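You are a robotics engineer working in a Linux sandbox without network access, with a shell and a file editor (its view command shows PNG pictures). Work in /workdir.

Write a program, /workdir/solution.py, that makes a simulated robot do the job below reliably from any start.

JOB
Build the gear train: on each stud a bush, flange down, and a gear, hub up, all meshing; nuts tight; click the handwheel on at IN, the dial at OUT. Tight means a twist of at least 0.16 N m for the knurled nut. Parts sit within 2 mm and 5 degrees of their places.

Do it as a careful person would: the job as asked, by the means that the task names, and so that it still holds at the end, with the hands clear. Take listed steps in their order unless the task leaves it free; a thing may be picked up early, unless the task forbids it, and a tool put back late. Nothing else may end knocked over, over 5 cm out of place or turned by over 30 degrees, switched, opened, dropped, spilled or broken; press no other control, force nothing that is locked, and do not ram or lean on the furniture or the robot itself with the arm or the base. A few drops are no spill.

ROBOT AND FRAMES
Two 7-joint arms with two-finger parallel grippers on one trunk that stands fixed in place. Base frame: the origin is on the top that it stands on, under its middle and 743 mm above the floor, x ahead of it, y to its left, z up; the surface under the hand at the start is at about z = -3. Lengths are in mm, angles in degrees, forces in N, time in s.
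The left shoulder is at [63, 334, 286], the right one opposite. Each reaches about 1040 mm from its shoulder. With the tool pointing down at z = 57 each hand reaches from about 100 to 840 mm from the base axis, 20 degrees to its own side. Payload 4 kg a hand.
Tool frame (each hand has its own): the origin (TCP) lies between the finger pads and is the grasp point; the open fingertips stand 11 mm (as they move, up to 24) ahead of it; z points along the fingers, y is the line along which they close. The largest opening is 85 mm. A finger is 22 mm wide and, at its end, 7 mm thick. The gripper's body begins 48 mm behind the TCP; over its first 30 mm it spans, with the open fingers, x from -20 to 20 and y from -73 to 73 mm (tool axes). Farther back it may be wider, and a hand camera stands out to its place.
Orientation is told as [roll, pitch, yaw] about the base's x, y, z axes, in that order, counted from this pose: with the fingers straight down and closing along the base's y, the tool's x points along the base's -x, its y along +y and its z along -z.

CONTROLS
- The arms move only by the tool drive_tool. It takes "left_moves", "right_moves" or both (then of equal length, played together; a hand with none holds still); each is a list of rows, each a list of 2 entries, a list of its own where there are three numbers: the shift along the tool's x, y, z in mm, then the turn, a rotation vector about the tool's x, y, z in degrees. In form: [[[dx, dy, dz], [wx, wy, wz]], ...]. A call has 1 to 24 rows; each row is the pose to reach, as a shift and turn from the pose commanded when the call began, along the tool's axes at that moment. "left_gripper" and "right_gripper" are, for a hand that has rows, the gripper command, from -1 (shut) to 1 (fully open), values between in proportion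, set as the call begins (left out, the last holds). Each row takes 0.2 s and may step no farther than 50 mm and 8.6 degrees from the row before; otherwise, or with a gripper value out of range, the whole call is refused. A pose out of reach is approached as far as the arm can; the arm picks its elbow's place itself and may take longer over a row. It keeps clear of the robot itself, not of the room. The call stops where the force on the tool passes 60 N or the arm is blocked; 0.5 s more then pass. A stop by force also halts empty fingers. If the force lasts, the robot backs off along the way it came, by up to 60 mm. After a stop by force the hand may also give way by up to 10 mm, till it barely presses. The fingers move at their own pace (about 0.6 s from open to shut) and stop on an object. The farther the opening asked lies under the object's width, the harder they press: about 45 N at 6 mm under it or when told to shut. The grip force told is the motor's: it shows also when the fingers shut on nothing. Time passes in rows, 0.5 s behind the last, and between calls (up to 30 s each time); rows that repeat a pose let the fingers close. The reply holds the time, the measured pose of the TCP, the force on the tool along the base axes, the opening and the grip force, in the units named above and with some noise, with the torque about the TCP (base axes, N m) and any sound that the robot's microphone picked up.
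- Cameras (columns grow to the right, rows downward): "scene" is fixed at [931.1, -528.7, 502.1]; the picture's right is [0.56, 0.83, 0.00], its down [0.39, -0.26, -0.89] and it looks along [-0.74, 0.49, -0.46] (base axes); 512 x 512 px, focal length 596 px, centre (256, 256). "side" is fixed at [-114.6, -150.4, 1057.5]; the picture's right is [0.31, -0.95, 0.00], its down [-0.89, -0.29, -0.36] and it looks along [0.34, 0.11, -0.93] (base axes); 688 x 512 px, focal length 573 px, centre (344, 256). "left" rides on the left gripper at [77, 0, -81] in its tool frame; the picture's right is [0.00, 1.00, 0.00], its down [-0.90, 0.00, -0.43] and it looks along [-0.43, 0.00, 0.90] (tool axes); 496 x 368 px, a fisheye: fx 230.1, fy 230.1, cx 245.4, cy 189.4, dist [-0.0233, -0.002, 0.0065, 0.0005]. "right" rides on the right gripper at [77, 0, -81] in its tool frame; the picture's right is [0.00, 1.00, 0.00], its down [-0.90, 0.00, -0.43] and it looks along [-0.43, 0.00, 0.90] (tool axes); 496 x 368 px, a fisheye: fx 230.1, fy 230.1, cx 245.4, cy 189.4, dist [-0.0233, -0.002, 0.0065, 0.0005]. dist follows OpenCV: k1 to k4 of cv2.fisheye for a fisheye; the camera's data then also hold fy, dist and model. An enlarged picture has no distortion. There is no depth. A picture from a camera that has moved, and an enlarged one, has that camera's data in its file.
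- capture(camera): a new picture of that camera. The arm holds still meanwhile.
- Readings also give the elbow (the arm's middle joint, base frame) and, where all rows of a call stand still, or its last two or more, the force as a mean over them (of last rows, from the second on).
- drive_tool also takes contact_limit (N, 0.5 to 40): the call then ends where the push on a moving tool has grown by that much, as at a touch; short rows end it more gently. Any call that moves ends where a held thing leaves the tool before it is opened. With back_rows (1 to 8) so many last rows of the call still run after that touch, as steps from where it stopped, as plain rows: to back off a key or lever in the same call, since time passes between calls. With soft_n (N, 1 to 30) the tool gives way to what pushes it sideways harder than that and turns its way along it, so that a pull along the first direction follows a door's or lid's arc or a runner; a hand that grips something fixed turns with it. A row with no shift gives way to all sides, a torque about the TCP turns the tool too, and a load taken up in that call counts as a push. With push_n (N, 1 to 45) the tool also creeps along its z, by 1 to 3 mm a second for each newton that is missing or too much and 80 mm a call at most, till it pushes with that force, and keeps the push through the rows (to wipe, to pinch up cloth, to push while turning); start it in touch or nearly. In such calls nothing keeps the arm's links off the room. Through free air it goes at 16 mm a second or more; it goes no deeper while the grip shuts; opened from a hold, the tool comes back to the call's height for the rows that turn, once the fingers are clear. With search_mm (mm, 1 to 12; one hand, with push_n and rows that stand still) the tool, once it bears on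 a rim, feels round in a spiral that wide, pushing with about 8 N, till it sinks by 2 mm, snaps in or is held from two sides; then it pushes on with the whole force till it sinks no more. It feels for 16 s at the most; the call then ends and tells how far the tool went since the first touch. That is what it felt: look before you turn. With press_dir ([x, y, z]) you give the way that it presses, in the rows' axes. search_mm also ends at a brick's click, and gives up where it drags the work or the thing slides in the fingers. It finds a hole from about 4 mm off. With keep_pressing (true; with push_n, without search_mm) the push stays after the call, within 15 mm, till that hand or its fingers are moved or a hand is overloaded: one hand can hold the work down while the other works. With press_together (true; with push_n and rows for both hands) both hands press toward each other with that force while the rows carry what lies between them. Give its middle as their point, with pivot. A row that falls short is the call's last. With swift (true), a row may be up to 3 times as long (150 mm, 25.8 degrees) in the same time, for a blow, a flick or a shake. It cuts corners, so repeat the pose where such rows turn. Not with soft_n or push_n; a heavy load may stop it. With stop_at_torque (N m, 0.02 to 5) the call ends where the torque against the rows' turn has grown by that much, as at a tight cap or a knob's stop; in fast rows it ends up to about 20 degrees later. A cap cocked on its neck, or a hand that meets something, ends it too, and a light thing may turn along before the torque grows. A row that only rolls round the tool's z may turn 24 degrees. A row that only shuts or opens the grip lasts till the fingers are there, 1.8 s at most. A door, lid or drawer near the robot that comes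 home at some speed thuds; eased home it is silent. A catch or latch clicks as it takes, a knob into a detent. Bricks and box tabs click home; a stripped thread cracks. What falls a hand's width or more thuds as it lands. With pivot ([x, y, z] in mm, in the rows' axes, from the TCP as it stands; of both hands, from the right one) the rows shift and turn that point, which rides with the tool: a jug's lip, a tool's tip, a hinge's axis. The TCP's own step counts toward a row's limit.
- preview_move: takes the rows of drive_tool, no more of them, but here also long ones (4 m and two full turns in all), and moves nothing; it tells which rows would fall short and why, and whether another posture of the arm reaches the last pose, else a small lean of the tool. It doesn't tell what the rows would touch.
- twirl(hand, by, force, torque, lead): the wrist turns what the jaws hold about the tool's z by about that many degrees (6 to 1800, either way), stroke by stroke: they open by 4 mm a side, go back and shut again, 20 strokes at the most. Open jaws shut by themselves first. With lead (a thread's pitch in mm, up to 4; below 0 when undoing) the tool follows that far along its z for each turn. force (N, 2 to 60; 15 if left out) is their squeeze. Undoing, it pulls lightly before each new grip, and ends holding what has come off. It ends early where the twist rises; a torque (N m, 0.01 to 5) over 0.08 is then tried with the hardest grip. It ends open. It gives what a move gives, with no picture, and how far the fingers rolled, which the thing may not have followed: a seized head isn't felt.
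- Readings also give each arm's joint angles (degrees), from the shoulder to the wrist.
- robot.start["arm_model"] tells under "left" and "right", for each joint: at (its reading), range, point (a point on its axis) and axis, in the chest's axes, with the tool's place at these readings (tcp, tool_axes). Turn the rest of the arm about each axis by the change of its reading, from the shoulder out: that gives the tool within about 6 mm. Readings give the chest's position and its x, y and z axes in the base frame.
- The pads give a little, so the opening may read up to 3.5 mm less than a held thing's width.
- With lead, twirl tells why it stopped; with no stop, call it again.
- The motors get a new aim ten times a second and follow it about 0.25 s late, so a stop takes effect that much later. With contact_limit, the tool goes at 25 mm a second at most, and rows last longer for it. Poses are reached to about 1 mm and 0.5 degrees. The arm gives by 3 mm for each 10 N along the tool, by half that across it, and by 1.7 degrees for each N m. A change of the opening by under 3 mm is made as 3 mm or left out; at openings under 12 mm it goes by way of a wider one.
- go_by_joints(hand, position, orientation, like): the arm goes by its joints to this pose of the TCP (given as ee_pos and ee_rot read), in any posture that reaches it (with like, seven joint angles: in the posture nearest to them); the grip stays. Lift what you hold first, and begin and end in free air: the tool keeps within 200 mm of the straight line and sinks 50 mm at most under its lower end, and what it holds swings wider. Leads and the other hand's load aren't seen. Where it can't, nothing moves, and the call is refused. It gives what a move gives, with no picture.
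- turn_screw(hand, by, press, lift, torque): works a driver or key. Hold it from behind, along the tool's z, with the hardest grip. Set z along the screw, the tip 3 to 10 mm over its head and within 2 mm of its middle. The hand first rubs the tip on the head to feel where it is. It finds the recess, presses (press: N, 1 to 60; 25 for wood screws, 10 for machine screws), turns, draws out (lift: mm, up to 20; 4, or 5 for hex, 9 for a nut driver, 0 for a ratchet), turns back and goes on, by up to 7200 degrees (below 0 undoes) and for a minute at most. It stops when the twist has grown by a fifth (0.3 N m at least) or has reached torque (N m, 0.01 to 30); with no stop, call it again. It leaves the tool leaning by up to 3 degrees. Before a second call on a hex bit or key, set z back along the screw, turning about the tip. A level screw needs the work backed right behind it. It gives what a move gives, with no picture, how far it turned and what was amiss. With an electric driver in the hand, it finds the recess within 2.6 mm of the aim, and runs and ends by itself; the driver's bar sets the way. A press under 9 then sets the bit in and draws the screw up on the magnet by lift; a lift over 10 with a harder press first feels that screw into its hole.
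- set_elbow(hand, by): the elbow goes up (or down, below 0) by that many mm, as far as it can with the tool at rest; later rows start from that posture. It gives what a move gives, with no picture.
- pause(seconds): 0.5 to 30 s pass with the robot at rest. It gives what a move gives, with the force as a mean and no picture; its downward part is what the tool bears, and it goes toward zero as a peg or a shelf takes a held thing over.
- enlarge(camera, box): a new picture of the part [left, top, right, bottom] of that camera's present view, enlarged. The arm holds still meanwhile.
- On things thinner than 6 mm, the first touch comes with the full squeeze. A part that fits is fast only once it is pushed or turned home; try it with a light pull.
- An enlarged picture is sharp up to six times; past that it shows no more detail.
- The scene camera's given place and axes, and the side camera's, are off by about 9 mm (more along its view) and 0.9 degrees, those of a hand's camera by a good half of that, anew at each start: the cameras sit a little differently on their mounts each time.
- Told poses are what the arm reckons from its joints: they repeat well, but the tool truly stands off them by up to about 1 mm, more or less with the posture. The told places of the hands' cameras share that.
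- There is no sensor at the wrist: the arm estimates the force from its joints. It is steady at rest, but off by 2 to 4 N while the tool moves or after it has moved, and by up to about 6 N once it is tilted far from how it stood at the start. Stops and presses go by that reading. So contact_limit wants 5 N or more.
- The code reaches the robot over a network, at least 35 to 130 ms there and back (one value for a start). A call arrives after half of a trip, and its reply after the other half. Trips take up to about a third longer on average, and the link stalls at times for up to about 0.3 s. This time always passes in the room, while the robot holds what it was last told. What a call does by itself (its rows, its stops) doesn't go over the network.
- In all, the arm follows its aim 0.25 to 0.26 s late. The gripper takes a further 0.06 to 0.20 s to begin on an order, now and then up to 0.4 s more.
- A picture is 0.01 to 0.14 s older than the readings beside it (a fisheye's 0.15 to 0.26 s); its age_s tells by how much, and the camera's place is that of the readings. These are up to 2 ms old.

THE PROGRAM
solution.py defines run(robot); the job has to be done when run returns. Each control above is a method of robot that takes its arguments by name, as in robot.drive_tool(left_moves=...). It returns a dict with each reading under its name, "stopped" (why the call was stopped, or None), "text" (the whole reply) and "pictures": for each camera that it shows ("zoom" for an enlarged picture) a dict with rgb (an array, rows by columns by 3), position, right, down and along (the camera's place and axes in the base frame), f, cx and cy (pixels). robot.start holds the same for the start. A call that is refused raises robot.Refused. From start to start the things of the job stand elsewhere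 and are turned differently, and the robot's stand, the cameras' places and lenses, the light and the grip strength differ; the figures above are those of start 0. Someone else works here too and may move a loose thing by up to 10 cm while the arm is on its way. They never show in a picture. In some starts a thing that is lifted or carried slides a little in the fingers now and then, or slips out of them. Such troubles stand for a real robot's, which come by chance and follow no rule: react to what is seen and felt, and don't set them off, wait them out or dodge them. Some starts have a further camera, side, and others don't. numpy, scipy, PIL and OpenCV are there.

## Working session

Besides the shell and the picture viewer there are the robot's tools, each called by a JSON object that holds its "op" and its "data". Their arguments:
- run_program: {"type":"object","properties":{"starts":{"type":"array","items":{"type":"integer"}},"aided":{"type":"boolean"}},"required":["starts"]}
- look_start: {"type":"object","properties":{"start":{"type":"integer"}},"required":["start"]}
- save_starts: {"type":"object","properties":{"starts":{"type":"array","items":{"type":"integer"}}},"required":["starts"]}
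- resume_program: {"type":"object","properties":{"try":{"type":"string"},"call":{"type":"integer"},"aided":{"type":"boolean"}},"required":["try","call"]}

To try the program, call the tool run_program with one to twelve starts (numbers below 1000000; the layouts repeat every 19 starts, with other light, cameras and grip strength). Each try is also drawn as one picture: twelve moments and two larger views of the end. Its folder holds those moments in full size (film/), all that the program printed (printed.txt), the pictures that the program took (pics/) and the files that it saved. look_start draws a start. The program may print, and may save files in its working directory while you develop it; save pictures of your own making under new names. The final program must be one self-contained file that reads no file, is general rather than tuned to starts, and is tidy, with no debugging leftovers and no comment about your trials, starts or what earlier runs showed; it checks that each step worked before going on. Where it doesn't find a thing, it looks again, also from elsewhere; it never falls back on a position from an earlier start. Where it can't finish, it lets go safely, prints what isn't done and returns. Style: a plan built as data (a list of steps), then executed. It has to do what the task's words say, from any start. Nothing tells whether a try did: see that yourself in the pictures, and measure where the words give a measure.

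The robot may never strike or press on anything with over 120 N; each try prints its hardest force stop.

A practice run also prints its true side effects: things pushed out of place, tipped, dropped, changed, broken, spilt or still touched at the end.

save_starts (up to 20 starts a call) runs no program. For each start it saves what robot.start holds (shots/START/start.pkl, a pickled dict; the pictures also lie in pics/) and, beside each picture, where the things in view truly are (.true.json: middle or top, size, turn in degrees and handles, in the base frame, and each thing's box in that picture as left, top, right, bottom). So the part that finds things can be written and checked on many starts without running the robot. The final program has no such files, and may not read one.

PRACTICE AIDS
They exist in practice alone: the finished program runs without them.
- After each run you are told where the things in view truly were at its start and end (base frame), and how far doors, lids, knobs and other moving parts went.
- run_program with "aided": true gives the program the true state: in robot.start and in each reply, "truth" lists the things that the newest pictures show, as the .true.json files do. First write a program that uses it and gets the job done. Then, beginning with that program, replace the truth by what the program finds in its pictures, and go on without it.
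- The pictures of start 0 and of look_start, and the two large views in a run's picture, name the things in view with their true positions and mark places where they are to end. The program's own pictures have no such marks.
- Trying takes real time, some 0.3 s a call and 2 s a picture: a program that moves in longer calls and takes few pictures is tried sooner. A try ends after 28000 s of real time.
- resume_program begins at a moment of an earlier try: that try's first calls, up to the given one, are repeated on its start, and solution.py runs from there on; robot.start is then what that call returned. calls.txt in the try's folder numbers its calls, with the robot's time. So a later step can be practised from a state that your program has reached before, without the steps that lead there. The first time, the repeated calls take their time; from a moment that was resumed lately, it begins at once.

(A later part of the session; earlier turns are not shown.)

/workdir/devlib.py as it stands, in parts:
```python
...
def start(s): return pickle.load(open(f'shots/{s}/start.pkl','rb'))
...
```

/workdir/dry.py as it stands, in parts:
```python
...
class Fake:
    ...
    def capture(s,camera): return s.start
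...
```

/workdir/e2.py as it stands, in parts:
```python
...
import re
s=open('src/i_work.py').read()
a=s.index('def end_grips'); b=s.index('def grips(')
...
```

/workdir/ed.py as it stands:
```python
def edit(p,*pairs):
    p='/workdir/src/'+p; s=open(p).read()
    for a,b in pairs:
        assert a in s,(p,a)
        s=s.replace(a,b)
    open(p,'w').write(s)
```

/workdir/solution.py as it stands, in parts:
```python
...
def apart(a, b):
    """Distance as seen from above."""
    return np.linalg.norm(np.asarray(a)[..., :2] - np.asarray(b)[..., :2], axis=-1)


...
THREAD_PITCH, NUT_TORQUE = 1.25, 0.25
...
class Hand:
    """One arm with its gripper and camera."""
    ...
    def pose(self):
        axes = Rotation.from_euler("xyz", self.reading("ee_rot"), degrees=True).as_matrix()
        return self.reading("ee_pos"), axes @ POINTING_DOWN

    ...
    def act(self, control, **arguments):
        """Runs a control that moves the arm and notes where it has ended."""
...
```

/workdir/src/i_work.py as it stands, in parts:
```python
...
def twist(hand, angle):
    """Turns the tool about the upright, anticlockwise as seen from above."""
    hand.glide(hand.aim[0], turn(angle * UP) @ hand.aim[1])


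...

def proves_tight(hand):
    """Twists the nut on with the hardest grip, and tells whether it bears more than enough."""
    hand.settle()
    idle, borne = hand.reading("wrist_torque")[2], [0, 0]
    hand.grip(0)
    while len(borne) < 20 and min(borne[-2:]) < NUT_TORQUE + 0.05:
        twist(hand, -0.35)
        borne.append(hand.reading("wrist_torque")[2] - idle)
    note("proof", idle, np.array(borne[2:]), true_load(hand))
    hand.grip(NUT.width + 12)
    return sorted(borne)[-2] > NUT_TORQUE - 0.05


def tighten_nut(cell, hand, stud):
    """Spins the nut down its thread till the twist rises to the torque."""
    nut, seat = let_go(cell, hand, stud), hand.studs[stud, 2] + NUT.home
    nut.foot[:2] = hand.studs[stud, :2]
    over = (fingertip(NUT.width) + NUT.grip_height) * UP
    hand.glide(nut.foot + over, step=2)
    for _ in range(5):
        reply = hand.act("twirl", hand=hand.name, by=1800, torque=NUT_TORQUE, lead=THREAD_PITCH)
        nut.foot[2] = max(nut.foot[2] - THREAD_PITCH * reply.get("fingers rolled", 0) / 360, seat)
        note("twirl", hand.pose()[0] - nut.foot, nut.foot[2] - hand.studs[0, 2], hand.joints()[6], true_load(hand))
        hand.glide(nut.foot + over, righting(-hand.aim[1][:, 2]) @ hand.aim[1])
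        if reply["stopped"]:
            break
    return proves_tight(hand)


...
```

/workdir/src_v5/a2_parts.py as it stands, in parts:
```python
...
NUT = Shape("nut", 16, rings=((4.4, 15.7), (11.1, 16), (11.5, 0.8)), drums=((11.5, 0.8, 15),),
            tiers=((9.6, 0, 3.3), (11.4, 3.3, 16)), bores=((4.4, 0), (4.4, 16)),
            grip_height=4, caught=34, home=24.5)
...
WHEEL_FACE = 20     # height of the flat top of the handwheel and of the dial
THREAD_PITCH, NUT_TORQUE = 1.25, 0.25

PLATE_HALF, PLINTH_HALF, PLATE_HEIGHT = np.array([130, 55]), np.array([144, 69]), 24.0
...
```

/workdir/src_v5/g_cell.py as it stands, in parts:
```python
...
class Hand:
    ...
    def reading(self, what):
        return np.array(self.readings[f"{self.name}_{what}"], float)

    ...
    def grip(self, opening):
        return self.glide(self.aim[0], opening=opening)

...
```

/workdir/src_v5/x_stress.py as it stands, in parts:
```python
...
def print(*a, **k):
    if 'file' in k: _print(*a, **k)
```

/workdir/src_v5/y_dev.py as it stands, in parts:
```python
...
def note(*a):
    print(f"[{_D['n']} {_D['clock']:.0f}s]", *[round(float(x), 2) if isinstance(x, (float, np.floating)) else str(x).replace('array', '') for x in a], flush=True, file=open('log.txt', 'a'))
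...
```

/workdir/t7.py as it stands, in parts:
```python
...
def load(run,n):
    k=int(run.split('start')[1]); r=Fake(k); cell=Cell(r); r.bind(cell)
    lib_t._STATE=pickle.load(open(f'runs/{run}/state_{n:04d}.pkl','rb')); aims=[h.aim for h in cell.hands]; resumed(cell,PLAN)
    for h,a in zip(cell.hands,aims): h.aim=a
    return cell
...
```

{"op": "resume_program", "data": {"try": "033_start202", "call": 595, "aided": true}}

```text
start 202: the program ran to its end; ended at 1269 s after 286 calls; force stops 0; side effects: none; picture: runs/036_start202/film.png
truly, at the start (base frame, mm): gear bush middle [44.0, 194.0, 7.0], turned -7.0 degrees; smallest train gear middle [430.0, -460.0, 5.0], turned 78.0 degrees; gear bush middle [120.0, 165.0, 7.0], turned -120.0 degrees; large train gear middle [452.0, -347.0, 5.0], turned 128.0 degrees; gear bush middle [227.0, 150.0, 7.0], turned -165.0 degrees; small train gear middle [103.0, 93.0, 5.0], turned -147.0 degrees; gear bush middle [555.0, -287.0, 7.0], turned -178.0 degrees; largest train gear middle [256.0, 270.0, 5.0], turned 116.0 degrees; gear bush middle [595.0, -85.0, 7.0], turned -147.0 degrees; medium train gear middle [415.0, -36.0, 5.0], turned 123.0 degrees; knurled nut middle [248.0, 67.0, 2.0], turned -66.0 degrees; knurled nut middle [92.0, -71.0, 2.0], turned 80.0 degrees; knurled nut middle [496.0, -256.0, 2.0], turned 103.0 degrees; handwheel middle [12.0, -167.0, 16.0], turned -33.0 degrees; dial middle [514.0, -98.0, 4.0], turned -140.0 degrees
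truly, at the end (base frame, mm): gear bush middle [348.0, -199.0, 31.0], turned -67.0 degrees; smallest train gear middle [228.0, -65.0, 32.0], turned -173.0 degrees; gear bush middle [329.0, -145.0, 31.0], turned 167.0 degrees; large train gear middle [269.0, -82.0, 32.0], turned -160.0 degrees; gear bush middle [227.0, -65.0, 31.0], turned 155.0 degrees; small train gear middle [279.0, -130.0, 32.0], turned 98.0 degrees; largest train gear middle [329.0, -145.0, 32.0], turned 120.0 degrees; medium train gear middle [349.0, -199.0, 32.0], turned 106.0 degrees; knurled nut middle [268.0, -82.0, 51.0], turned -66.0 degrees; knurled nut middle [279.0, -130.0, 51.0], turned 96.0 degrees; knurled nut middle [496.0, -256.0, 2.0], turned 103.0 degrees; handwheel middle [12.0, -167.0, 16.0], turned -33.0 degrees; dial middle [514.0, -98.0, 4.0], turned -140.0 degrees
```

```bash
cd /workdir && cp final_v1.py solution.py; cat > plot_nut.py <<'EOF'
import numpy as np, cv2, sys
R=np.load(sys.argv[1]); img=np.full((900,1200,3),255,np.uint8)
cols={0:(0,0,255),1:(0,160,0),2:(255,0,0),9:(0,0,0)}
x0=R[:,2].min(); X=lambda a:int(40+(a-x0)*7)
for j,d in enumerate((2,-2)):
    for v in np.arange(-.6,.81,.2):
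        y=int(300-v*330); cv2.line(img,(600*j+30,y),(600*j+590,y),(220,220,220)); cv2.putText(img,f"{v:.1f}",(600*j,y),0,.4,(0,0,0))
    for v in range(80,171,10):
        y=int(890-(v-80)*4); cv2.line(img,(600*j+30,y),(600*j+590,y),(220,220,220)); cv2.putText(img,f"{v}",(600*j,y),0,.4,(0,0,0))
    for rep,c in cols.items():
        S=R[(R[:,0]==rep)&(R[:,1]==d)]
        cv2.polylines(img,[np.array([[600*j+X(r[2]),int(300-r[4]*330)] for r in S])],False,c)
        S=S[~np.isnan(S[:,3])]
        if len(S): cv2.polylines(img,[np.array([[600*j+X(r[2]),int(890-(r[3]-80)*4)] for r in S])],False,c)
cv2.imwrite('v/nut_curve.png',img)
EOF
python plot_nut.py runs/036_start202/R.npy
```

```text
(no output)
```

View /workdir/v/nut_curve.png

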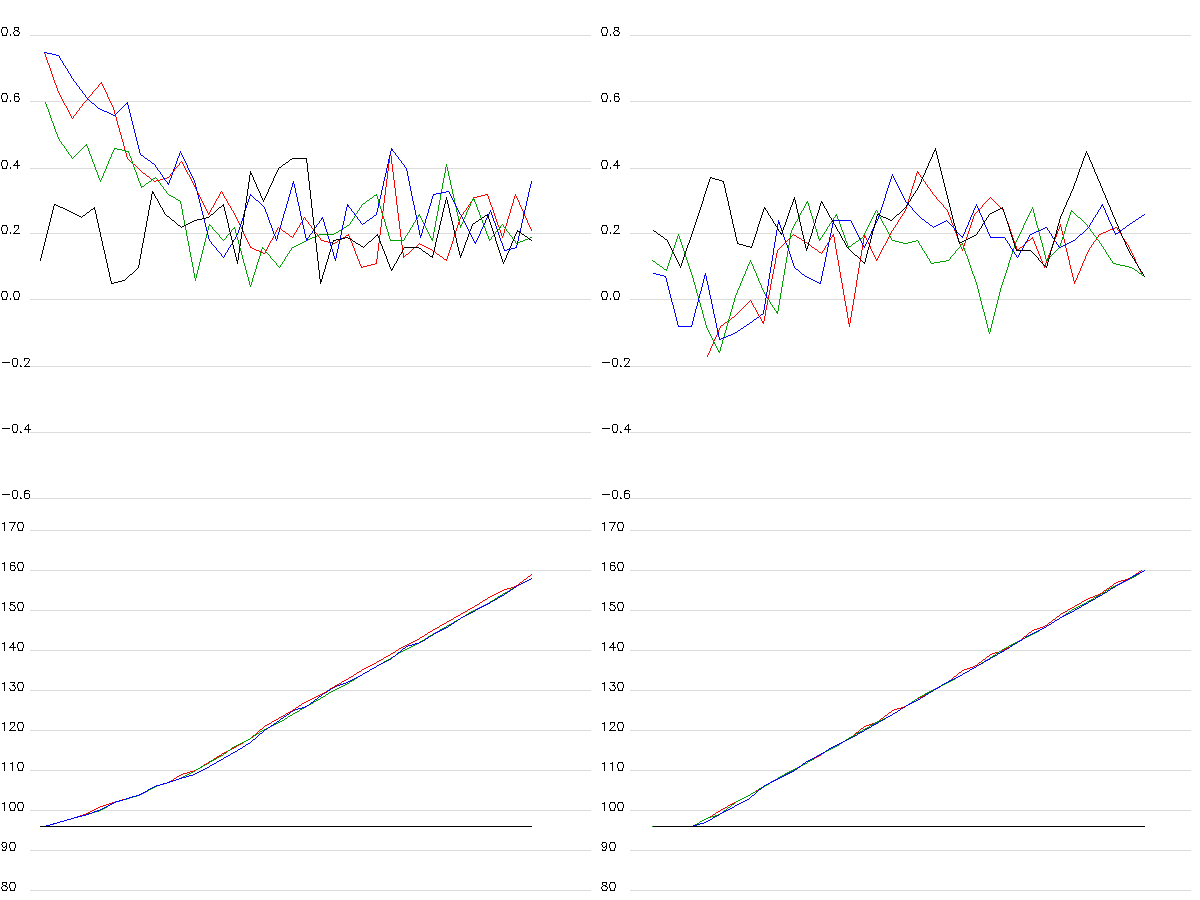

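```bash
cd /workdir && grep -n "class Hand" -A 215 src/*.py | cut -d- -f3- | cut -c1-150 | head -260
```

```text
src/g_cell.py:43:class Hand:
    """One arm with its gripper and camera."""

    def __init__(self, name, robot, readings):
        self.name, self.robot, self.readings = name, robot, readings
        self.arm = Arm(name, readings["arm_model"][name], readings["chest position"])
        self.aim = self.pose()
        self.lens = View(readings["pictures"][name])
        self.eye = self.aim[1].T @ (self.lens.place - self.aim[0]), self.aim[1].T @ self.lens.axes
        self.mount = np.zeros(6)
        self.studs = None       # their feet, as this arm reckons places
        self.load = None        # the held part, in the tool frame
        self.way_out = []       # places that lead back to free air
        self.settled = True

    def reading(self, what):
        return np.array(self.readings[f"{self.name}_{what}"], float)

    def joints(self):
        return self.reading("joint angles")

    def width(self):
        return float(self.reading("width"))

    def pose(self):
        axes = Rotation.from_euler("xyz", self.reading("ee_rot"), degrees=True).as_matrix()
        return self.reading("ee_pos"), axes @ POINTING_DOWN

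    def held(self):
        return self.load.carried(*self.pose())

    def hold(self, part):
        place, axes = self.pose()
        self.load = part.carried(-place @ axes, axes.T)

    def level(self):
        """How high the held part's foot is above the plate."""
        return self.held().foot[2] - self.studs[0, 2]

    def spheres(self, q=None, opening=None):
        load = self.load and [np.r_[self.load.middle(), self.load.shape.radius + 2]]
        return self.arm.spheres(self.joints() if q is None else q, opening or self.width(), load)

    def act(self, control, **arguments):
        """Runs a control that moves the arm and notes where it has ended."""
        reply = getattr(self.robot, control)(**arguments)
        self.readings.update(reply)
        self.aim, self.settled = self.pose(), False
        if self.load and ("left the tool" in str(reply["stopped"]) or self.width() < THINNEST):
            part, self.load = self.held(), None
            self.grip(part.shape.width + 12)
            raise Dropped(part)
        return reply

    def swing(self, q):
        """Goes by the joints, and tells whether they have ended about as asked."""
        (place,), (axes,) = self.arm.tool(q)
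        angles = Rotation.from_matrix(axes @ POINTING_DOWN).as_euler("xyz", degrees=True)
        reply = self.act("go_by_joints", hand=self.name, position=place.tolist(),
                         orientation=angles.tolist(), like=q.tolist())
        if reply["stopped"]:
            raise Trouble(reply["stopped"])
        self.aim = place, axes
        return np.abs(self.joints() - q).max() < 20

    def rows(self, place, axes, step):
        shift, twist = (place - self.aim[0]) @ self.aim[1], turn_vector(self.aim[1].T @ axes)
        count = min(int(max(np.linalg.norm(shift) / step, np.linalg.norm(twist) / 7)) + 1, 24)
        return [[(shift * k / count).tolist(), (twist * k / count).tolist()] for k in range(1, count + 1)]

    def glide(self, place, axes=None, step=25, opening=None, **manner):
        """Moves the tool in a straight line."""
        start, axes = self.aim[0], self.aim[1] if axes is None else axes
        manner[f"{self.name}_moves"] = self.rows(place, axes, step)
        if opening is not None:
            manner[f"{self.name}_gripper"] = float(np.clip(opening / 42.5 - 1, -1, 1))
        reply = self.act("drive_tool", **manner)
        if not reply["stopped"] and "push_n" not in manner:
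            self.aim = place, axes
        elif "on the row's line" in str(reply["stopped"]):
            line = unit(place - start)
            self.aim = start + line * (line @ (self.aim[0] - start)), axes
        return reply

    def can_glide(self, places, axes):
        rows = [self.rows(place, turned, np.inf)[-1] for place, turned in zip(places, axes)]
        return "fall short" not in self.robot.preview_move(**{f"{self.name}_moves": rows})["text"]

    def grip(self, opening):
        return self.glide(self.aim[0], opening=opening)

    def withdraw(self):
        while self.way_out:
            self.glide(self.way_out.pop(0))

    def settle(self):
        if not self.settled:
            self.readings.update(self.robot.pause(seconds=0.5))
            self.settled = True

    def outlook(self, place, axes):
        """The camera as it stands with the tool at this pose."""
        self.lens.told = place + axes @ self.eye[0], axes @ self.eye[1]
        return self.lens.remount(self.mount)

    def look(self):
        self.settle()
        return View(self.robot.capture(camera=self.name)["pictures"][self.name], self.mount)

    def close_up(self, place, reach):
        """An enlarged picture of what lies within the reach of a place."""
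        self.settle()
        lens = self.outlook(*self.pose())
        if not lens.shows(place):
            raise Trouble("the place to look at is out of the camera's view")
        half = int(np.clip(reach * lens.f[0] / np.linalg.norm(place - lens.place), 36, 180))
        u, v = np.clip(lens.pixels(place), half, lens.size - half).astype(int).tolist()
        reply = self.robot.enlarge(camera=self.name, box=[u - half, v - half, u + half, v + half])
        return View(reply["pictures"]["zoom"], self.mount)


class Cell:
    """What is known of the bench and the things on it, and safe travel among them."""

    CRUISE = 85     # on their travels the arms stay this far above the bench, plus a margin

    def __init__(self, robot):
        self.robot = robot
        readings = dict(robot.start)
        self.hands = [Hand(name, robot, readings) for name in ("left", "right")]
        self.middle, self.yaw = None, None      # of the bench top, where the board is fixed
        self.parts = []
        self.clutter = []                       # unknown things that were felt
        self.lost = None                        # a part that went missing, as last seen
        self.train = None                       # the gear for each stud
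        self.attempt = 0                        # at the present step
        self.rng = np.random.default_rng(0)

    def whim(self, count):
        """Chance costs, so that another attempt goes about it in another way."""
        return self.rng.uniform(0, 25 * self.attempt, count)

    def fitted(self, shape, stud):
        return next((part for part in self.parts if part.shape is shape and part.stud == stud), None)

    def lose(self, part, why):
        """Gives up a part's known place, so that it is looked for; returns the trouble to raise."""
        self.parts, self.lost = [other for other in self.parts if other is not part], part
        return Trouble(f"the {part.shape.name} {why}")

    def expect_below(self, part):
        """Notes where a part that has left the fingers is to be looked for first."""
        spans = apart(self.hands[0].studs, part.foot)
        if spans.min() < 5 and part.foot[2] < self.middle[2] + PLATE_HEIGHT + 55:
            self.parts.append(Part(part.shape, part.foot, stud=int(spans.argmin())))
        else:
            self.lost = part

    def other(self, hand):
        return self.hands[hand is self.hands[0]]

    def on_bench(self, points):
        """Places in the bench's frame: x from IN to OUT, y toward the wall behind it."""
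        return (points - self.middle) @ turn(self.yaw * UP)

    def bench_solid(self, centre, half):
        axes = turn(self.yaw * UP)
        return Solid(self.middle + axes @ centre, half, 0, axes)

    def board(self):
        return self.bench_solid([0, 0, 0], np.r_[PLINTH_HALF, PLATE_HEIGHT])

    def gaps(self, hand, q, opening=None, things=None, alone=False):
        """The least gap to anything for each posture. Given the things on the bench to keep clear
        of, the hand may go low; if alone, the other arm is taken to make way."""
        centres, radii = hand.spheres(q, opening)
        others, other_radii = self.other(hand).spheres()
        if alone:
            others, other_radii = others[:, :COLUMN], other_radii[:COLUMN]
            others[..., :2] = others[0, 0, :2]
        wrist = len(ARM_SPHERES) - 1
        gaps = [sphere_gaps(centres[:, FOREARM:], radii[FOREARM:], centres[:, :COLUMN], radii[:COLUMN]),
                sphere_gaps(centres[:, wrist:], radii[wrist:], centres[:, COLUMN:14], radii[COLUMN:14])]
        gaps.append(sphere_gaps(centres[:, COLUMN:], radii[COLUMN:], others, other_radii))
        centres, radii = centres[:, UPPER_ARM:], radii[UPPER_ARM:]
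        local = self.on_bench(centres)
        room = [BENCH_HALF[1] + 30 - local[..., 1], BENCH_HALF[0] + 110 + local[..., 0],
                self.bench_solid([1250, 0, 0], (500, 600, 250)).distance(centres)]
        room += [solid.distance(centres) for solid in TRUNK]
        gaps.append((np.min(room, 0) - radii).min(1))
        heights = local[..., 2] - radii
        if things is None:
            return np.min(gaps + [heights.min(1) - self.CRUISE], 0)
        low = slice(wrist - UPPER_ARM, -1 if hand.load else None)
        gaps += [heights[:, :low.start].min(1) - 45, (heights + 50 * (radii < 15))[:, low].min(1)]
        gaps += [2 * (solid.distance(centres[:, low]) - radii[low]).min(1) for solid in things]
        return np.min(gaps, 0)

    def things_near(self, places, skip=()):
        parts = [part for part in self.parts if part not in skip and apart(part.foot, places).min() < 260]
        return [self.board()] + [solid for part in parts for solid in part.solids()]

    def ways(self, hand, places, axes, costs, opening=None, things=None):
        """The clear ones among candidate rows of tool poses, each in its best postures."""
        axes = np.broadcast_to(axes if axes.ndim == 4 else axes[:, None], places.shape + (3,))
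        q, index = hand.arm.postures(places[:, -1], axes[:, -1])
        if not len(q):
            return []
        postures, gaps = np.zeros((len(q), 0, 7)), np.full(len(q), 60.0)
        for k in reversed(range(places.shape[1])):
            q, good = hand.arm.follow(q, places[index, k], axes[index, k])
            gaps = np.minimum(gaps, self.gaps(hand, q, opening, things if k else None, alone=True))
            keep = good & (gaps > 2)
            if not keep.any():
                return []
            q, index, gaps = q[keep], index[keep], gaps[keep]
```

```bash
cd /workdir && python - <<'EOF'
import pickle,numpy as np
s=pickle.load(open('shots/0/start.pkl','rb'))
m=s['arm_model']['left']
print(m.keys() if isinstance(m,dict) else type(m))
J=m['joints'] if 'joints' in m else m
print([j['range'] for j in J])
R=np.load('runs/036_start202/R.npy'); x=R[R[:,0]==9][:,4]; x=x-x.mean()
print(x.std(),[round(np.mean(x[k:]*x[:len(x)-k])/x.var(),2) for k in range(1,6)])
EOF
grep -h "twirl" runs/023_*/log.txt | cut -c1-150 | head -24; grep -h "twirl" runs/023_*/log.txt | grep -i -o "stop.*" | cut -c1-70 | sort | uniq -c
```

```text
dict_keys(['at', 'range', 'point', 'axis', 'slides', 'tcp', 'tool_axes'])
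[749 1086s]    twirl {'fingers rolled': 920.0, 'strokes': 6}
[749 1086s] twirl [-0.48 -0.86 30.98] 30.62 174.8 []
[751 1156s]    twirl {'fingers rolled': 880.0, 'strokes': 6}
[751 1156s] twirl [-1.18  0.24 30.83] 27.56 162.6 []
[753 1204s]    twirl {'stopped': 'the twist at the wrist rose to the torque asked for', 'fingers rolled': 373.0, 'strokes': 5}
[753 1204s] twirl [-0.88 -0.16 28.83] 26.27 43.1 []
[807 1326s]    twirl {'fingers rolled': 870.0, 'strokes': 6}
[807 1326s] twirl [-0.8  -1.24 29.93] 30.16 176.0 []
[809 1396s]    twirl {'fingers rolled': 880.0, 'strokes': 6}
[809 1396s] twirl [-1.2  -1.34 30.09] 27.11 160.9 []
[811 1446s]    twirl {'stopped': 'the twist at the wrist rose to the torque asked for', 'fingers rolled': 399.0, 'strokes': 5}
[811 1446s] twirl [-0.7  -0.54 29.77] 25.72 21.9 []
[856 1566s]    twirl {'fingers rolled': 880.0, 'strokes': 6}
[856 1566s] twirl [-1.25  0.11 29.83] 30.56 165.1 []
[858 1637s]    twirl {'fingers rolled': 900.0, 'strokes': 6}
[858 1637s] twirl [-1.25 -0.09 30.66] 27.44 165.9 []
[860 1685s]    twirl {'stopped': 'the twist at the wrist rose to the torque asked for', 'fingers rolled': 373.0, 'strokes': 5}
[860 1685s] twirl [-0.75  0.11 28.55] 26.14 45.0 []
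[602 850s]    twirl {'stops so far': '1, the hardest at 60 N', 'fingers rolled': 900.0, 'strokes': 6}
[602 850s] twirl [-0.45 -0.16 27.28] 28.97 -173.8 []
[604 921s]    twirl {'stops so far': '1, the hardest at 60 N', 'fingers rolled': 900.0, 'strokes': 6}
[604 921s] twirl [-0.25  0.04 28.9 ] 25.85 -174.2 []
[606 969s]    twirl {'stopped': 'the twist at the wrist rose to the torque asked for', 'stops so far': '1, the hardest at 60 N', 'fingers rolled': 363
[606 969s] twirl [-0.25 -0.16 27.66] 24.59 -35.5 []
     24 stopped': 'the twist at the wrist rose to the torque asked for', 'fing
     12 stopped': 'the twist at the wrist rose to the torque asked for', 'stop
      1 stops so far': '1, the hardest at 60 N', 'fingers rolled': 1030.0, 'st
      1 stops so far': '1, the hardest at 60 N', 'fingers rolled': 810.0, 'str
      1 stops so far': '1, the hardest at 60 N', 'fingers rolled': 840.0, 'str
      1 stops so far': '1, the hardest at 60 N', 'fingers rolled': 880.0, 'str
      2 stops so far': '1, the hardest at 60 N', 'fingers rolled': 890.0, 'str
      9 stops so far': '1, the hardest at 60 N', 'fingers rolled': 900.0, 'str
      2 stops so far': '1, the hardest at 60 N', 'fingers rolled': 910.0, 'str
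      1 stops so far': '1, the hardest at 60 N', 'fingers rolled': 990.0, 'str
      1 stops so far': 1, 'fingers rolled': 1030.0, 'strokes': 6}
      1 stops so far': 1, 'fingers rolled': 820.0, 'strokes': 6}
      1 stops so far': 1, 'fingers rolled': 860.0, 'strokes': 6}
      3 stops so far': 1, 'fingers rolled': 900.0, 'strokes': 6}Traceback (most recent call last):
  File "<stdin>", line 6, in <module>
TypeError: string indices must be integers, not 'str'
```

```bash
cd /workdir && python - <<'EOF'
import pickle,numpy as np
s=pickle.load(open('shots/0/start.pkl','rb'))
print(s['arm_model']['left']['range'])
R=np.load('runs/036_start202/R.npy'); x=R[R[:,0]==9][:,4]; x=x-x.mean()
print(x.std(),[round(np.mean(x[k:]*x[:len(x)-k])/x.var(),2) for k in range(1,6)])
EOF
grep -h -A1 "twirl {'stopped" runs/023_*/log.txt | grep "twirl \[" | awk '{print $(NF-1)}' | sort -n | tr '\n' ' '; grep -h "twirl {'stopped" runs/023_*/log.txt | grep -o "rolled.*" | tr -d "rolled'}:stk" | tr '\n' ';'; cat build.sh res.py; ls src; ls runs/023_start100 | head -40
```

```text
[[-175.0, 175.0], [-126.0, 126.0], [-175.0, 175.0], [2.0, 145.0], [-175.0, 175.0], [-117.0, 117.0], [-175.0, 175.0]]
0.09908600438725995 [np.float64(0.33), np.float64(0.06), np.float64(-0.16), np.float64(-0.17), np.float64(-0.1)]
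-123.1 -120.3 -111.3 -93.7 -82.3 -82.0 -59.4 -51.7 -44.3 -44.1 -42.0 -38.6 -36.8 -36.3 -35.5 -35.2 -32.6 -19.7 -15.7 -6.5 -6.4 4.5 21.9 31.4 31.5 36.8 39.6 42.5 43.1 44.2 45.0 48.8 66.7 99.8 105.3 109.2  373.0,  5; 399.0,  5; 373.0,  5; 363.0,  5; 399.0,  5; 270.0,  4; 322.0,  4; 424.0,  5; 450.0,  5; 244.0,  4; 399.0,  5; 450.0,  5; 322.0,  4; 322.0,  4; 219.0,  4; 219.0,  4; 424.0,  5; 373.0,  5; 361.0,  5; 374.0,  5; 450.0,  5; 244.0,  4; 373.0,  5; 333.0,  4; 361.0,  5; 373.0,  5; 373.0,  5; 296.0,  4; 373.0,  5; 406.0,  5; 322.0,  4; 296.0,  4; 425.0,  5; 373.0,  5; 322.0,  4; 322.0,  4;#!/bin/bash
cd /workdir/src
cat a_head.py a2_parts.py b_arm.py c_room.py d_view.py e_board.py f_fit.py g_cell.py h_see.py i_work.py j_plan.py "$@" y_dev.py > ../solution.py
cp ../solution.py ../lib_t.py
# usage: res.py RUN CALL  -> embeds the saved state into solution.py
import sys,pickle,base64
r,n=sys.argv[1],int(sys.argv[2])
d=pickle.load(open(f'runs/{r}/state_{n:04d}.pkl','rb'));d['n']=n;d['arm_model']=pickle.load(open(f'runs/{r}/arm_model.pkl','rb'))
s=open('solution.py').read().replace('#STATE',f"import base64; _STATE = _pk.loads(base64.b64decode({base64.b64encode(pickle.dumps(d))!r}))")
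open('solution.py','w').write(s)
a2_parts.py
a_head.py
b_arm.py
c_room.py
d_view.py
e_board.py
f_fit.py
g_cell.py
h_see.py
i_work.py
j_plan.py
x_cap.py
x_click.py
x_cut.py
x_exp1.py
x_exp2.py
x_exp3.py
x_exp4.py
x_stress.py
x_tumble.py
y_dev.py
arm_model.pkl
calls.txt
cand_0121.pkl
cand_0122.pkl
cand_0123.pkl
cand_0124.pkl
cand_0125.pkl
cand_0126.pkl
cand_0127.pkl
cand_0128.pkl
cand_0129.pkl
cand_0130.pkl
cand_0131.pkl
cand_0132.pkl
cand_0133.pkl
cand_0134.pkl
cand_0135.pkl
cand_0136.pkl
cand_0140.pkl
cand_0141.pkl
cand_0142.pkl
cand_0143.pkl
cand_0144.pkl
cand_0145.pkl
cand_0146.pkl
cand_0147.pkl
cand_0148.pkl
cand_0149.pkl
cand_0150.pkl
cand_0151.pkl
cand_0152.pkl
cand_0153.pkl
cand_0154.pkl
cand_0155.pkl
cand_0156.pkl
cand_0160.pkl
cand_0161.pkl
cand_0162.pkl
cand_0163.pkl
cand_0164.pkl
```

```bash
cd /workdir && cp -r src src_v6 && python - <<'EOF'
from ed import edit
s=open('src/i_work.py').read()
a=s.index('def proves_tight'); b=s.index('def tighten_nut')
new='''def proves_tight(hand):
    """Twists the nut on with the hardest grip, and tells whether it bears more than enough. The
    torque reading scatters from move to move, so means are compared: fingers open, then shut."""
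    def torque_after(angle):
        twist(hand, angle)
        return hand.reading("wrist_torque")[2]

    idle, torques, borne = np.mean([torque_after(1.2) for _ in range(20)]), [], 0
    hand.grip(0)
    while len(torques) < 16 and borne < 2 * TIGHT:
        torques.append(torque_after(-2) - idle)
        borne = max(borne, sum(torques[-6:]) / 6)
    note("proof", idle, borne, np.array(torques), hand.reading("grasp_force"))
    hand.grip(NUT.width + 12)
    print(f"The nut bears {borne:.2f} N m.")
    return borne > 1.4 * TIGHT


'''
open('src/i_work.py','w').write(s[:a]+new+s[b:])
edit('a2_parts.py',("THREAD_PITCH, NUT_TORQUE = 1.25, 0.25\n","THREAD_PITCH = 1.25\nTIGHT, NUT_TORQUE = 0.16, 0.25      # N m: the least that a nut has to bear, and what it is spun down to\n"))
EOF
python mkfinal.py; cat src/y_dev.py; ls runs/023_start10*/state_* | tr '\n' ' ' | sed 's/runs\/023_start//g; s/state_//g; s/.pkl//g' | cut -c1-1200; grep -n "nut tight" runs/023_*/log.txt | cut -c1-110 | head -40
```

```text
unused {'_', 'run'}
undefined set()
seat_bush {'stud', 'cell'}
mesh_gear {'stud', 'cell'}
1824 lines

# ---- development only
import pickle as _pk, time as _time
np.set_printoptions(precision=2, suppress=True, linewidth=200)
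_D = dict(left=np.zeros(7), right=np.zeros(7), n=0, clock=0, truth=None, t0=_time.time())
def note(*a):
    print(f"[{_D['n']} {_D['clock']:.0f}s]", *[round(float(x), 2) if isinstance(x, (float, np.floating)) else str(x).replace('array', '') for x in a], flush=True, file=open('log.txt', 'a'))
class _Spy:
    def __init__(s, r): s.r = r; s.start = r.start; s.Refused = r.Refused; _D['truth'] = r.start.get('truth')
    def __getattr__(s, n):
        def f(**k):
            _D['n'] += 1
            if _time.time() - _D['t0'] > globals().get('CAP', 1e9): raise SystemExit('cap')
            try: o = getattr(s.r, n)(**k)
            except s.Refused as e:
                note('REFUSED', n, k.get('hand'), _D['left'].round(), _D['right'].round(), np.round(k.get('like', 0)), str(e)[:0 if n == 'go_by_joints' else 200]); raise
            _D['clock'] = o.get('clock', _D['clock']); _D['truth'] = o.get('truth') or _D['truth']
            for t in o.get('truth') or []:
                if t['tilt'] > 12 and (t['name'], tuple(t['centre'])) not in _D.setdefault('odd', []) and n in ('capture', 'enlarge'): _D['odd'].append((t['name'], tuple(t['centre']))); note('TILTED', t['name'], t['centre'], t['tilt'])
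            if n == 'go_by_joints':
                got = np.array(o[k['hand'] + '_joint angles']); print(_D['n'], k['hand'], *np.round(np.r_[_D.get(k['hand'], got * 0), k['like'], got], 1), file=open('legs.txt', 'a'))
                if np.abs(got - k['like']).max() > 20: note('STRAY', k['hand'], _D.get(k['hand']), np.array(k['like']), got)
            for h in ('left', 'right'): _D[h] = np.array(o.get(h + '_joint angles', _D.get(h, np.zeros(7))))
            if any('leant' in a for a in o): note('LEANT', _D['left'], _D['right'])
            extra = {a: b for a, b in o.items() if b is not None and not a.startswith(('left_', 'right_', 'chest', 'text', 'clock', 'truth', 'pictures', 'stopped in', 'stops so', 'hardest')) and 'joints allow' not in a}
            if n == 'preview_move': extra = 'fall short' in o['text'] and o['text'][:500]
            if extra and n not in ('enlarge', 'capture'): note('  ', n, str(extra).replace('the force on the tool changed by as much as was asked', 'TOUCH').replace("; the commanded pose now lies on the row's line, as far along as the tool got", '').replace('; the commanded pose is now the measured one', ' (M)'))
            return o
        return f
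def keep(tag, view, **k):
    v = dict(view.__dict__); v['rgb'] = cv2.imencode('.jpg', np.uint8(view.rgb), [1, 97, cv2.IMWRITE_JPEG_SAMPLING_FACTOR, cv2.IMWRITE_JPEG_SAMPLING_FACTOR_444])[1]
    _pk.dump(dict(view=v, truth=_D['truth'], **k), open(f"{tag}_{_D['n']:04d}.pkl", 'wb'))
def true_parts():
    N = {'gear bush': BUSH, 'knurled nut': NUT, 'dial': DIAL, 'handwheel': HANDWHEEL}
    N.update({g.name.replace(' gear', ' train gear'): g for g in GEARS})
    return [Part(N[t['name']], np.r_[t['centre'][:2], t['foot_top_z'][0]]) for t in _D['truth'] or [] if t['name'] in N]
def true_load(hand):
    place, axes = hand.pose()
    T = [t for t in _D['truth'] or [] if np.linalg.norm(t['centre'] - place) < 45]
    return [(t['name'][-9:], (np.r_[t['centre'][:2], t['foot_top_z'][0]] - place) @ axes, t['tilt'], t['yaw']) for t in T]
def true_at(foot): return [(t["name"][-9:], t["centre"], t["tilt"]) for t in _D["truth"] or [] if apart(t["centre"], foot) < 12]
def _part(p): return p and (KIT.index(p.shape), p.foot, p.axis, p.mark, p.stud)
def _unpart(p): return p and Part(KIT[p[0]], *p[1:])
def checkpoint(cell, step):
    note('=====', step.what)
    if step not in PLAN: return
    d = dict(step=PLAN.index(step), lost=_part(cell.lost), cell={k: v for k, v in cell.__dict__.items() if k not in ('robot', 'hands', 'parts', 'train', 'lost', 'clutter')},
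             parts=[_part(p) for p in cell.parts], train=cell.train and [KIT.index(g) for g in cell.train],
             hands=[dict({k: v for k, v in h.__dict__.items() if k in ('mount', 'studs', 'aim')}, load=_part(h.load)) for h in cell.hands])
    _pk.dump(d, open(f"state_{_D['n']:04d}.pkl", 'wb'))
def resumed(cell, plan):
    if not _STATE: return plan
    d = _STATE
    cell.__dict__.update(d['cell']); cell.lost = _unpart(d.get('lost')); cell.parts = [_unpart(p) for p in d['parts']]; cell.train = d['train'] and [KIT[i] for i in d['train']]
    for h, e in zip(cell.hands, d['hands']): h.__dict__.update(e); h.load = _unpart(e['load'])
    return plan[d['step']:]
_STATE = None
#STATE
_run = run
def run(robot):
    spy = _Spy(robot)
    if _STATE:
        _D['n'] = _STATE['n']; spy.start = dict(robot.start, arm_model=_STATE['arm_model'])
        spy.start['pictures'] = {c: spy.capture(camera=c)['pictures'][c] for c in ('left', 'right')}
        spy.start.update({k: v for k, v in spy.pause(seconds=.5).items() if k != 'pictures'})
    _pk.dump(spy.start['arm_model'], open('arm_model.pkl', 'wb'))
    try: _run(spy)
    finally: note('real time', _time.time() - _D['t0'])
100/0000 100/0004 100/0060 100/0117 100/0173 100/0204 100/0263 100/0289 100/0329 100/0360 100/0377 100/0463 100/0544 100/0611 100/0675 100/0720 100/0781 100/0826 100/0885 100/0945 101/0000 101/0004 101/0059 101/0118 101/0166 101/0196 101/0229 101/0255 101/0281 101/0310 101/0381 101/0433 101/0481 101/0524 101/0575 101/0620 101/0672 101/0752 101/0785 102/0000 102/0004 102/0061 102/0121 102/0186 102/0214 102/0243 102/0278 102/0334 102/0363 102/0403 102/0447 102/0503 102/0548 102/0589 102/0641 102/0695 102/0774 102/0807 103/0000 103/0004 103/0025 103/0095 103/0173 103/0243 103/0274 103/0298 103/0378 103/0400 103/0514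 103/0590 103/0616 103/0650 103/0693 103/0742 103/0792 103/0843 103/0882 103/0940 103/0983 103/1031 103/1061 104/0000 104/0004 104/0054 104/0114 104/0174 104/0180 104/0234 104/0297 104/0381 104/0407 104/0443 104/0469 104/0495 104/0542 104/0584 104/0645 104/0687 104/0727 104/0781 104/0836 104/0896 104/0931 105/0000 105/0004 105/0068 105/0131 105/0171 105/0197 105/0225 105/0253 105/0285 105/0311 105/0374 105/0423 105/0463 105/0502 105/0553 105/0566 105/0639 105/0656 105/0702 105/0914 105/0965 105/1002 106/0000 106/0004 106/0068 106/0125 106/0176 106/0202 106/0228 106/0266 106
runs/023_start100/log.txt:202:[720 974s] ===== nut tight on stud 2
runs/023_start100/log.txt:224:[781 1227s] ===== nut tight on stud 3
runs/023_start100/log.txt:243:[826 1458s] ===== nut tight on stud 4
runs/023_start101/log.txt:342:[575 744s] ===== nut tight on stud 2
runs/023_start101/log.txt:393:[620 982s] ===== nut tight on stud 3
runs/023_start101/log.txt:451:[672 1214s] ===== nut tight on stud 4
runs/023_start102/log.txt:162:[589 707s] ===== nut tight on stud 2
runs/023_start102/log.txt:178:[641 936s] ===== nut tight on stud 3
runs/023_start102/log.txt:194:[695 1167s] ===== nut tight on stud 4
runs/023_start103/log.txt:829:[882 1423s] ===== nut tight on stud 2
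runs/023_start103/log.txt:893:[940 1662s] ===== nut tight on stud 3
runs/023_start103/log.txt:942:[983 1886s] ===== nut tight on stud 4
runs/023_start104/log.txt:207:[727 1108s] ===== nut tight on stud 2
runs/023_start104/log.txt:223:[781 1334s] ===== nut tight on stud 3
runs/023_start104/log.txt:239:[836 1569s] ===== nut tight on stud 4
runs/023_start105/log.txt:318:[553 707s] ===== nut tight on stud 2
runs/023_start105/log.txt:332:[565 721s] TROUBLE nut tight on stud 2 the nut is not in the fingers any more
runs/023_start105/log.txt:335:[566 722s] ===== nut tight on stud 2
runs/023_start105/log.txt:410:[639 1030s] ===== nut tight on stud 3
runs/023_start105/log.txt:428:[655 1061s] TROUBLE nut tight on stud 3 the nut is not in the fingers any more
runs/023_start105/log.txt:431:[656 1062s] ===== nut tight on stud 3
runs/023_start105/log.txt:475:[702 1196s] TROUBLE nut tight on stud 3 the nut is not in the fingers any more
runs/023_start105/log.txt:477:[702 1196s] ===== nut tight on stud 3
runs/023_start105/log.txt:678:[914 1889s] ===== nut tight on stud 4
runs/023_start106/log.txt:476:[696 1000s] ===== nut tight on stud 2
runs/023_start106/log.txt:526:[740 1223s] ===== nut tight on stud 3
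runs/023_start106/log.txt:586:[794 1454s] ===== nut tight on stud 4
runs/023_start107/log.txt:133:[535 753s] ===== nut tight on stud 2
runs/023_start107/log.txt:149:[589 974s] ===== nut tight on stud 3
runs/023_start107/log.txt:170:[669 1254s] ===== nut tight on stud 4
runs/023_start108/log.txt:199:[675 926s] ===== nut tight on stud 2
runs/023_start108/log.txt:215:[715 1141s] ===== nut tight on stud 3
runs/023_start108/log.txt:231:[758 1361s] ===== nut tight on stud 4
runs/023_start109/log.txt:130:[497 599s] ===== nut tight on stud 2
runs/023_start109/log.txt:146:[551 826s] ===== nut tight on stud 3
runs/023_start109/log.txt:162:[595 1048s] ===== nut tight on stud 4
runs/023_start110/log.txt:132:[502 611s] ===== nut tight on stud 2
runs/023_start110/log.txt:148:[557 848s] ===== nut tight on stud 3
runs/023_start110/log.txt:164:[602 1071s] ===== nut tight on stud 4
runs/023_start111/log.txt:151:[603 813s] ===== nut tight on stud 2
```

```bash
cd /workdir && cp solution.py final_v2.py && cat >> solution.py <<'EOF'

def run(robot):
    s=dict(robot.start); h=min(('left','right'),key=lambda h:s[h+'_ee_pos'][2])
    hand=Hand.__new__(Hand); hand.name,hand.robot,hand.readings,hand.load=h,robot,s,None; hand.aim=hand.pose()
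    for k in range(5): print('loose',proves_tight(hand))
    print(hand.act("twirl", hand=h, by=1800, torque=NUT_TORQUE, lead=THREAD_PITCH)['stopped'])
    for k in range(4):
        print('tight',proves_tight(hand),[t['yaw'] for t in robot.capture(camera=h)['truth'] if 'nut' in t['name'] and apart(t['centre'],hand.aim[0])<15])
EOF
```

```text
(no output)
```

{"op": "resume_program", "data": {"try": "033_start202", "call": 593, "aided": true}}

```text
start 202: the program ran to its end; ended at 1306 s after 337 calls; force stops 0; side effects: none; picture: runs/037_start202/film.png
truly, at the start (base frame, mm): gear bush middle [44.0, 194.0, 7.0], turned -7.0 degrees; smallest train gear middle [430.0, -460.0, 5.0], turned 78.0 degrees; gear bush middle [120.0, 165.0, 7.0], turned -120.0 degrees; large train gear middle [452.0, -347.0, 5.0], turned 128.0 degrees; gear bush middle [227.0, 150.0, 7.0], turned -165.0 degrees; small train gear middle [103.0, 93.0, 5.0], turned -147.0 degrees; gear bush middle [555.0, -287.0, 7.0], turned -178.0 degrees; largest train gear middle [256.0, 270.0, 5.0], turned 116.0 degrees; gear bush middle [595.0, -85.0, 7.0], turned -147.0 degrees; medium train gear middle [415.0, -36.0, 5.0], turned 123.0 degrees; knurled nut middle [248.0, 67.0, 2.0], turned -66.0 degrees; knurled nut middle [92.0, -71.0, 2.0], turned 80.0 degrees; knurled nut middle [496.0, -256.0, 2.0], turned 103.0 degrees; handwheel middle [12.0, -167.0, 16.0], turned -33.0 degrees; dial middle [514.0, -98.0, 4.0], turned -140.0 degrees
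truly, at the end (base frame, mm): gear bush middle [348.0, -199.0, 31.0], turned -67.0 degrees; smallest train gear middle [228.0, -65.0, 32.0], turned -173.0 degrees; gear bush middle [329.0, -145.0, 31.0], turned 167.0 degrees; large train gear middle [269.0, -82.0, 32.0], turned -160.0 degrees; gear bush middle [227.0, -65.0, 31.0], turned 155.0 degrees; small train gear middle [279.0, -130.0, 32.0], turned 97.0 degrees; gear bush middle [269.0, -83.0, 31.0], turned -119.0 degrees; largest train gear middle [329.0, -145.0, 32.0], turned 120.0 degrees; gear bush middle [279.0, -130.0, 31.0], turned -109.0 degrees; medium train gear middle [349.0, -199.0, 32.0], turned 106.0 degrees; knurled nut middle [268.0, -82.0, 51.0], turned -66.0 degrees; knurled nut middle [279.0, -130.0, 51.0], turned 92.0 degrees; knurled nut middle [496.0, -256.0, 2.0], turned 103.0 degrees; handwheel middle [12.0, -167.0, 16.0], turned -33.0 degrees; dial middle [514.0, -98.0, 4.0], turned -140.0 degrees
The nut bears 0.06 N m.
loose False
The nut bears 0.11 N m.
loose False
The nut bears 0.03 N m.
loose False
The nut bears 0.00 N m.
loose False
The nut bears 0.07 N m.
loose False
the twist at the wrist rose to the torque asked for
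The nut bears 0.30 N m.
tight True [96.0]
The nut bears 0.38 N m.
tight True [95.0]
The nut bears 0.22 N m.
tight False [93.0]
The nut bears 0.34 N m.
tight True [92.0]
```

```bash
cd /workdir && cp final_v2.py solution.py; cat runs/037_start202/printed.txt
```

```text
The nut bears 0.06 N m.
loose False
The nut bears 0.11 N m.
loose False
The nut bears 0.03 N m.
loose False
The nut bears 0.00 N m.
loose False
The nut bears 0.07 N m.
loose False
the twist at the wrist rose to the torque asked for
The nut bears 0.30 N m.
tight True [96.0]
The nut bears 0.38 N m.
tight True [95.0]
The nut bears 0.22 N m.
tight False [93.0]
The nut bears 0.34 N m.
tight True [92.0]
```

```bash
cd /workdir && python - <<'EOF'
from ed import edit
edit('i_work.py',("return borne > 1.4 * TIGHT","return borne > 1.25 * TIGHT"))
EOF
python mkfinal.py; cp solution.py final_v2.py; diff final_v1.py solution.py; head -40 solution.py; grep -n -i -E "truth|trial|open\(|pickle|debug|start [0-9]|note\(|keep\(|TODO" solution.py | head
```

```text
unused {'_', 'run'}
undefined set()
seat_bush {'stud', 'cell'}
mesh_gear {'stud', 'cell'}
1824 lines
153c153,154
< THREAD_PITCH, NUT_TORQUE = 1.25, 0.25
---
> THREAD_PITCH = 1.25
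> TIGHT, NUT_TORQUE = 0.16, 0.25      # N m: the least that a nut has to bear, and what it is spun down to
1714,1716c1715,1721
<     """Twists the nut on with the hardest grip, and tells whether it bears more than enough."""
<     hand.settle()
<     idle, borne = hand.reading("wrist_torque")[2], [0, 0]
---
>     """Twists the nut on with the hardest grip, and tells whether it bears more than enough. The
>     torque reading scatters from move to move, so means are compared: fingers open, then shut."""
>     def torque_after(angle):
>         twist(hand, angle)
>         return hand.reading("wrist_torque")[2]
> 
>     idle, torques, borne = np.mean([torque_after(1.2) for _ in range(20)]), [], 0
1718,1720c1723,1725
<     while len(borne) < 20 and min(borne[-2:]) < NUT_TORQUE + 0.05:
<         twist(hand, -0.35)
<         borne.append(hand.reading("wrist_torque")[2] - idle)
---
>     while len(torques) < 16 and borne < 2 * TIGHT:
>         torques.append(torque_after(-2) - idle)
>         borne = max(borne, sum(torques[-6:]) / 6)
1722c1727,1728
<     return sorted(borne)[-2] > NUT_TORQUE - 0.05
---
>     print(f"The nut bears {borne:.2f} N m.")
>     return borne > 1.25 * TIGHT
"""Builds the gear train: bushes, gears, knurled nuts, handwheel and dial.

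The steps are listed in PLAN, at the end of this file. The robot finds the board, measures the studs
with each hand's camera and chooses the gears by the studs' spacing. It then fetches one part after
another, feels it onto its stud, drives it home and looks at it. A step that did not work is tried
again; a part that has moved or fallen is looked for and stood up.

Lengths are in mm, angles in degrees, places in the base frame unless told otherwise.
"""
import contextlib
import itertools
from dataclasses import dataclass, field, replace
from operator import itemgetter

import cv2
import numpy as np
from scipy import ndimage
from scipy.optimize import least_squares
from scipy.spatial.transform import Rotation

UP = np.array([0.0, 0.0, 1.0])
POINTING_DOWN = np.diag([-1.0, 1.0, -1.0])


class Trouble(Exception):
    """A step did not work out this time."""


class Hopeless(Trouble):
    """Another attempt would not help."""


class Dropped(Trouble):
    """The held part has left the fingers."""

    def __init__(self, part):
        super().__init__(f"the {part.shape.name} is not in the fingers any more")
        self.part = part
```

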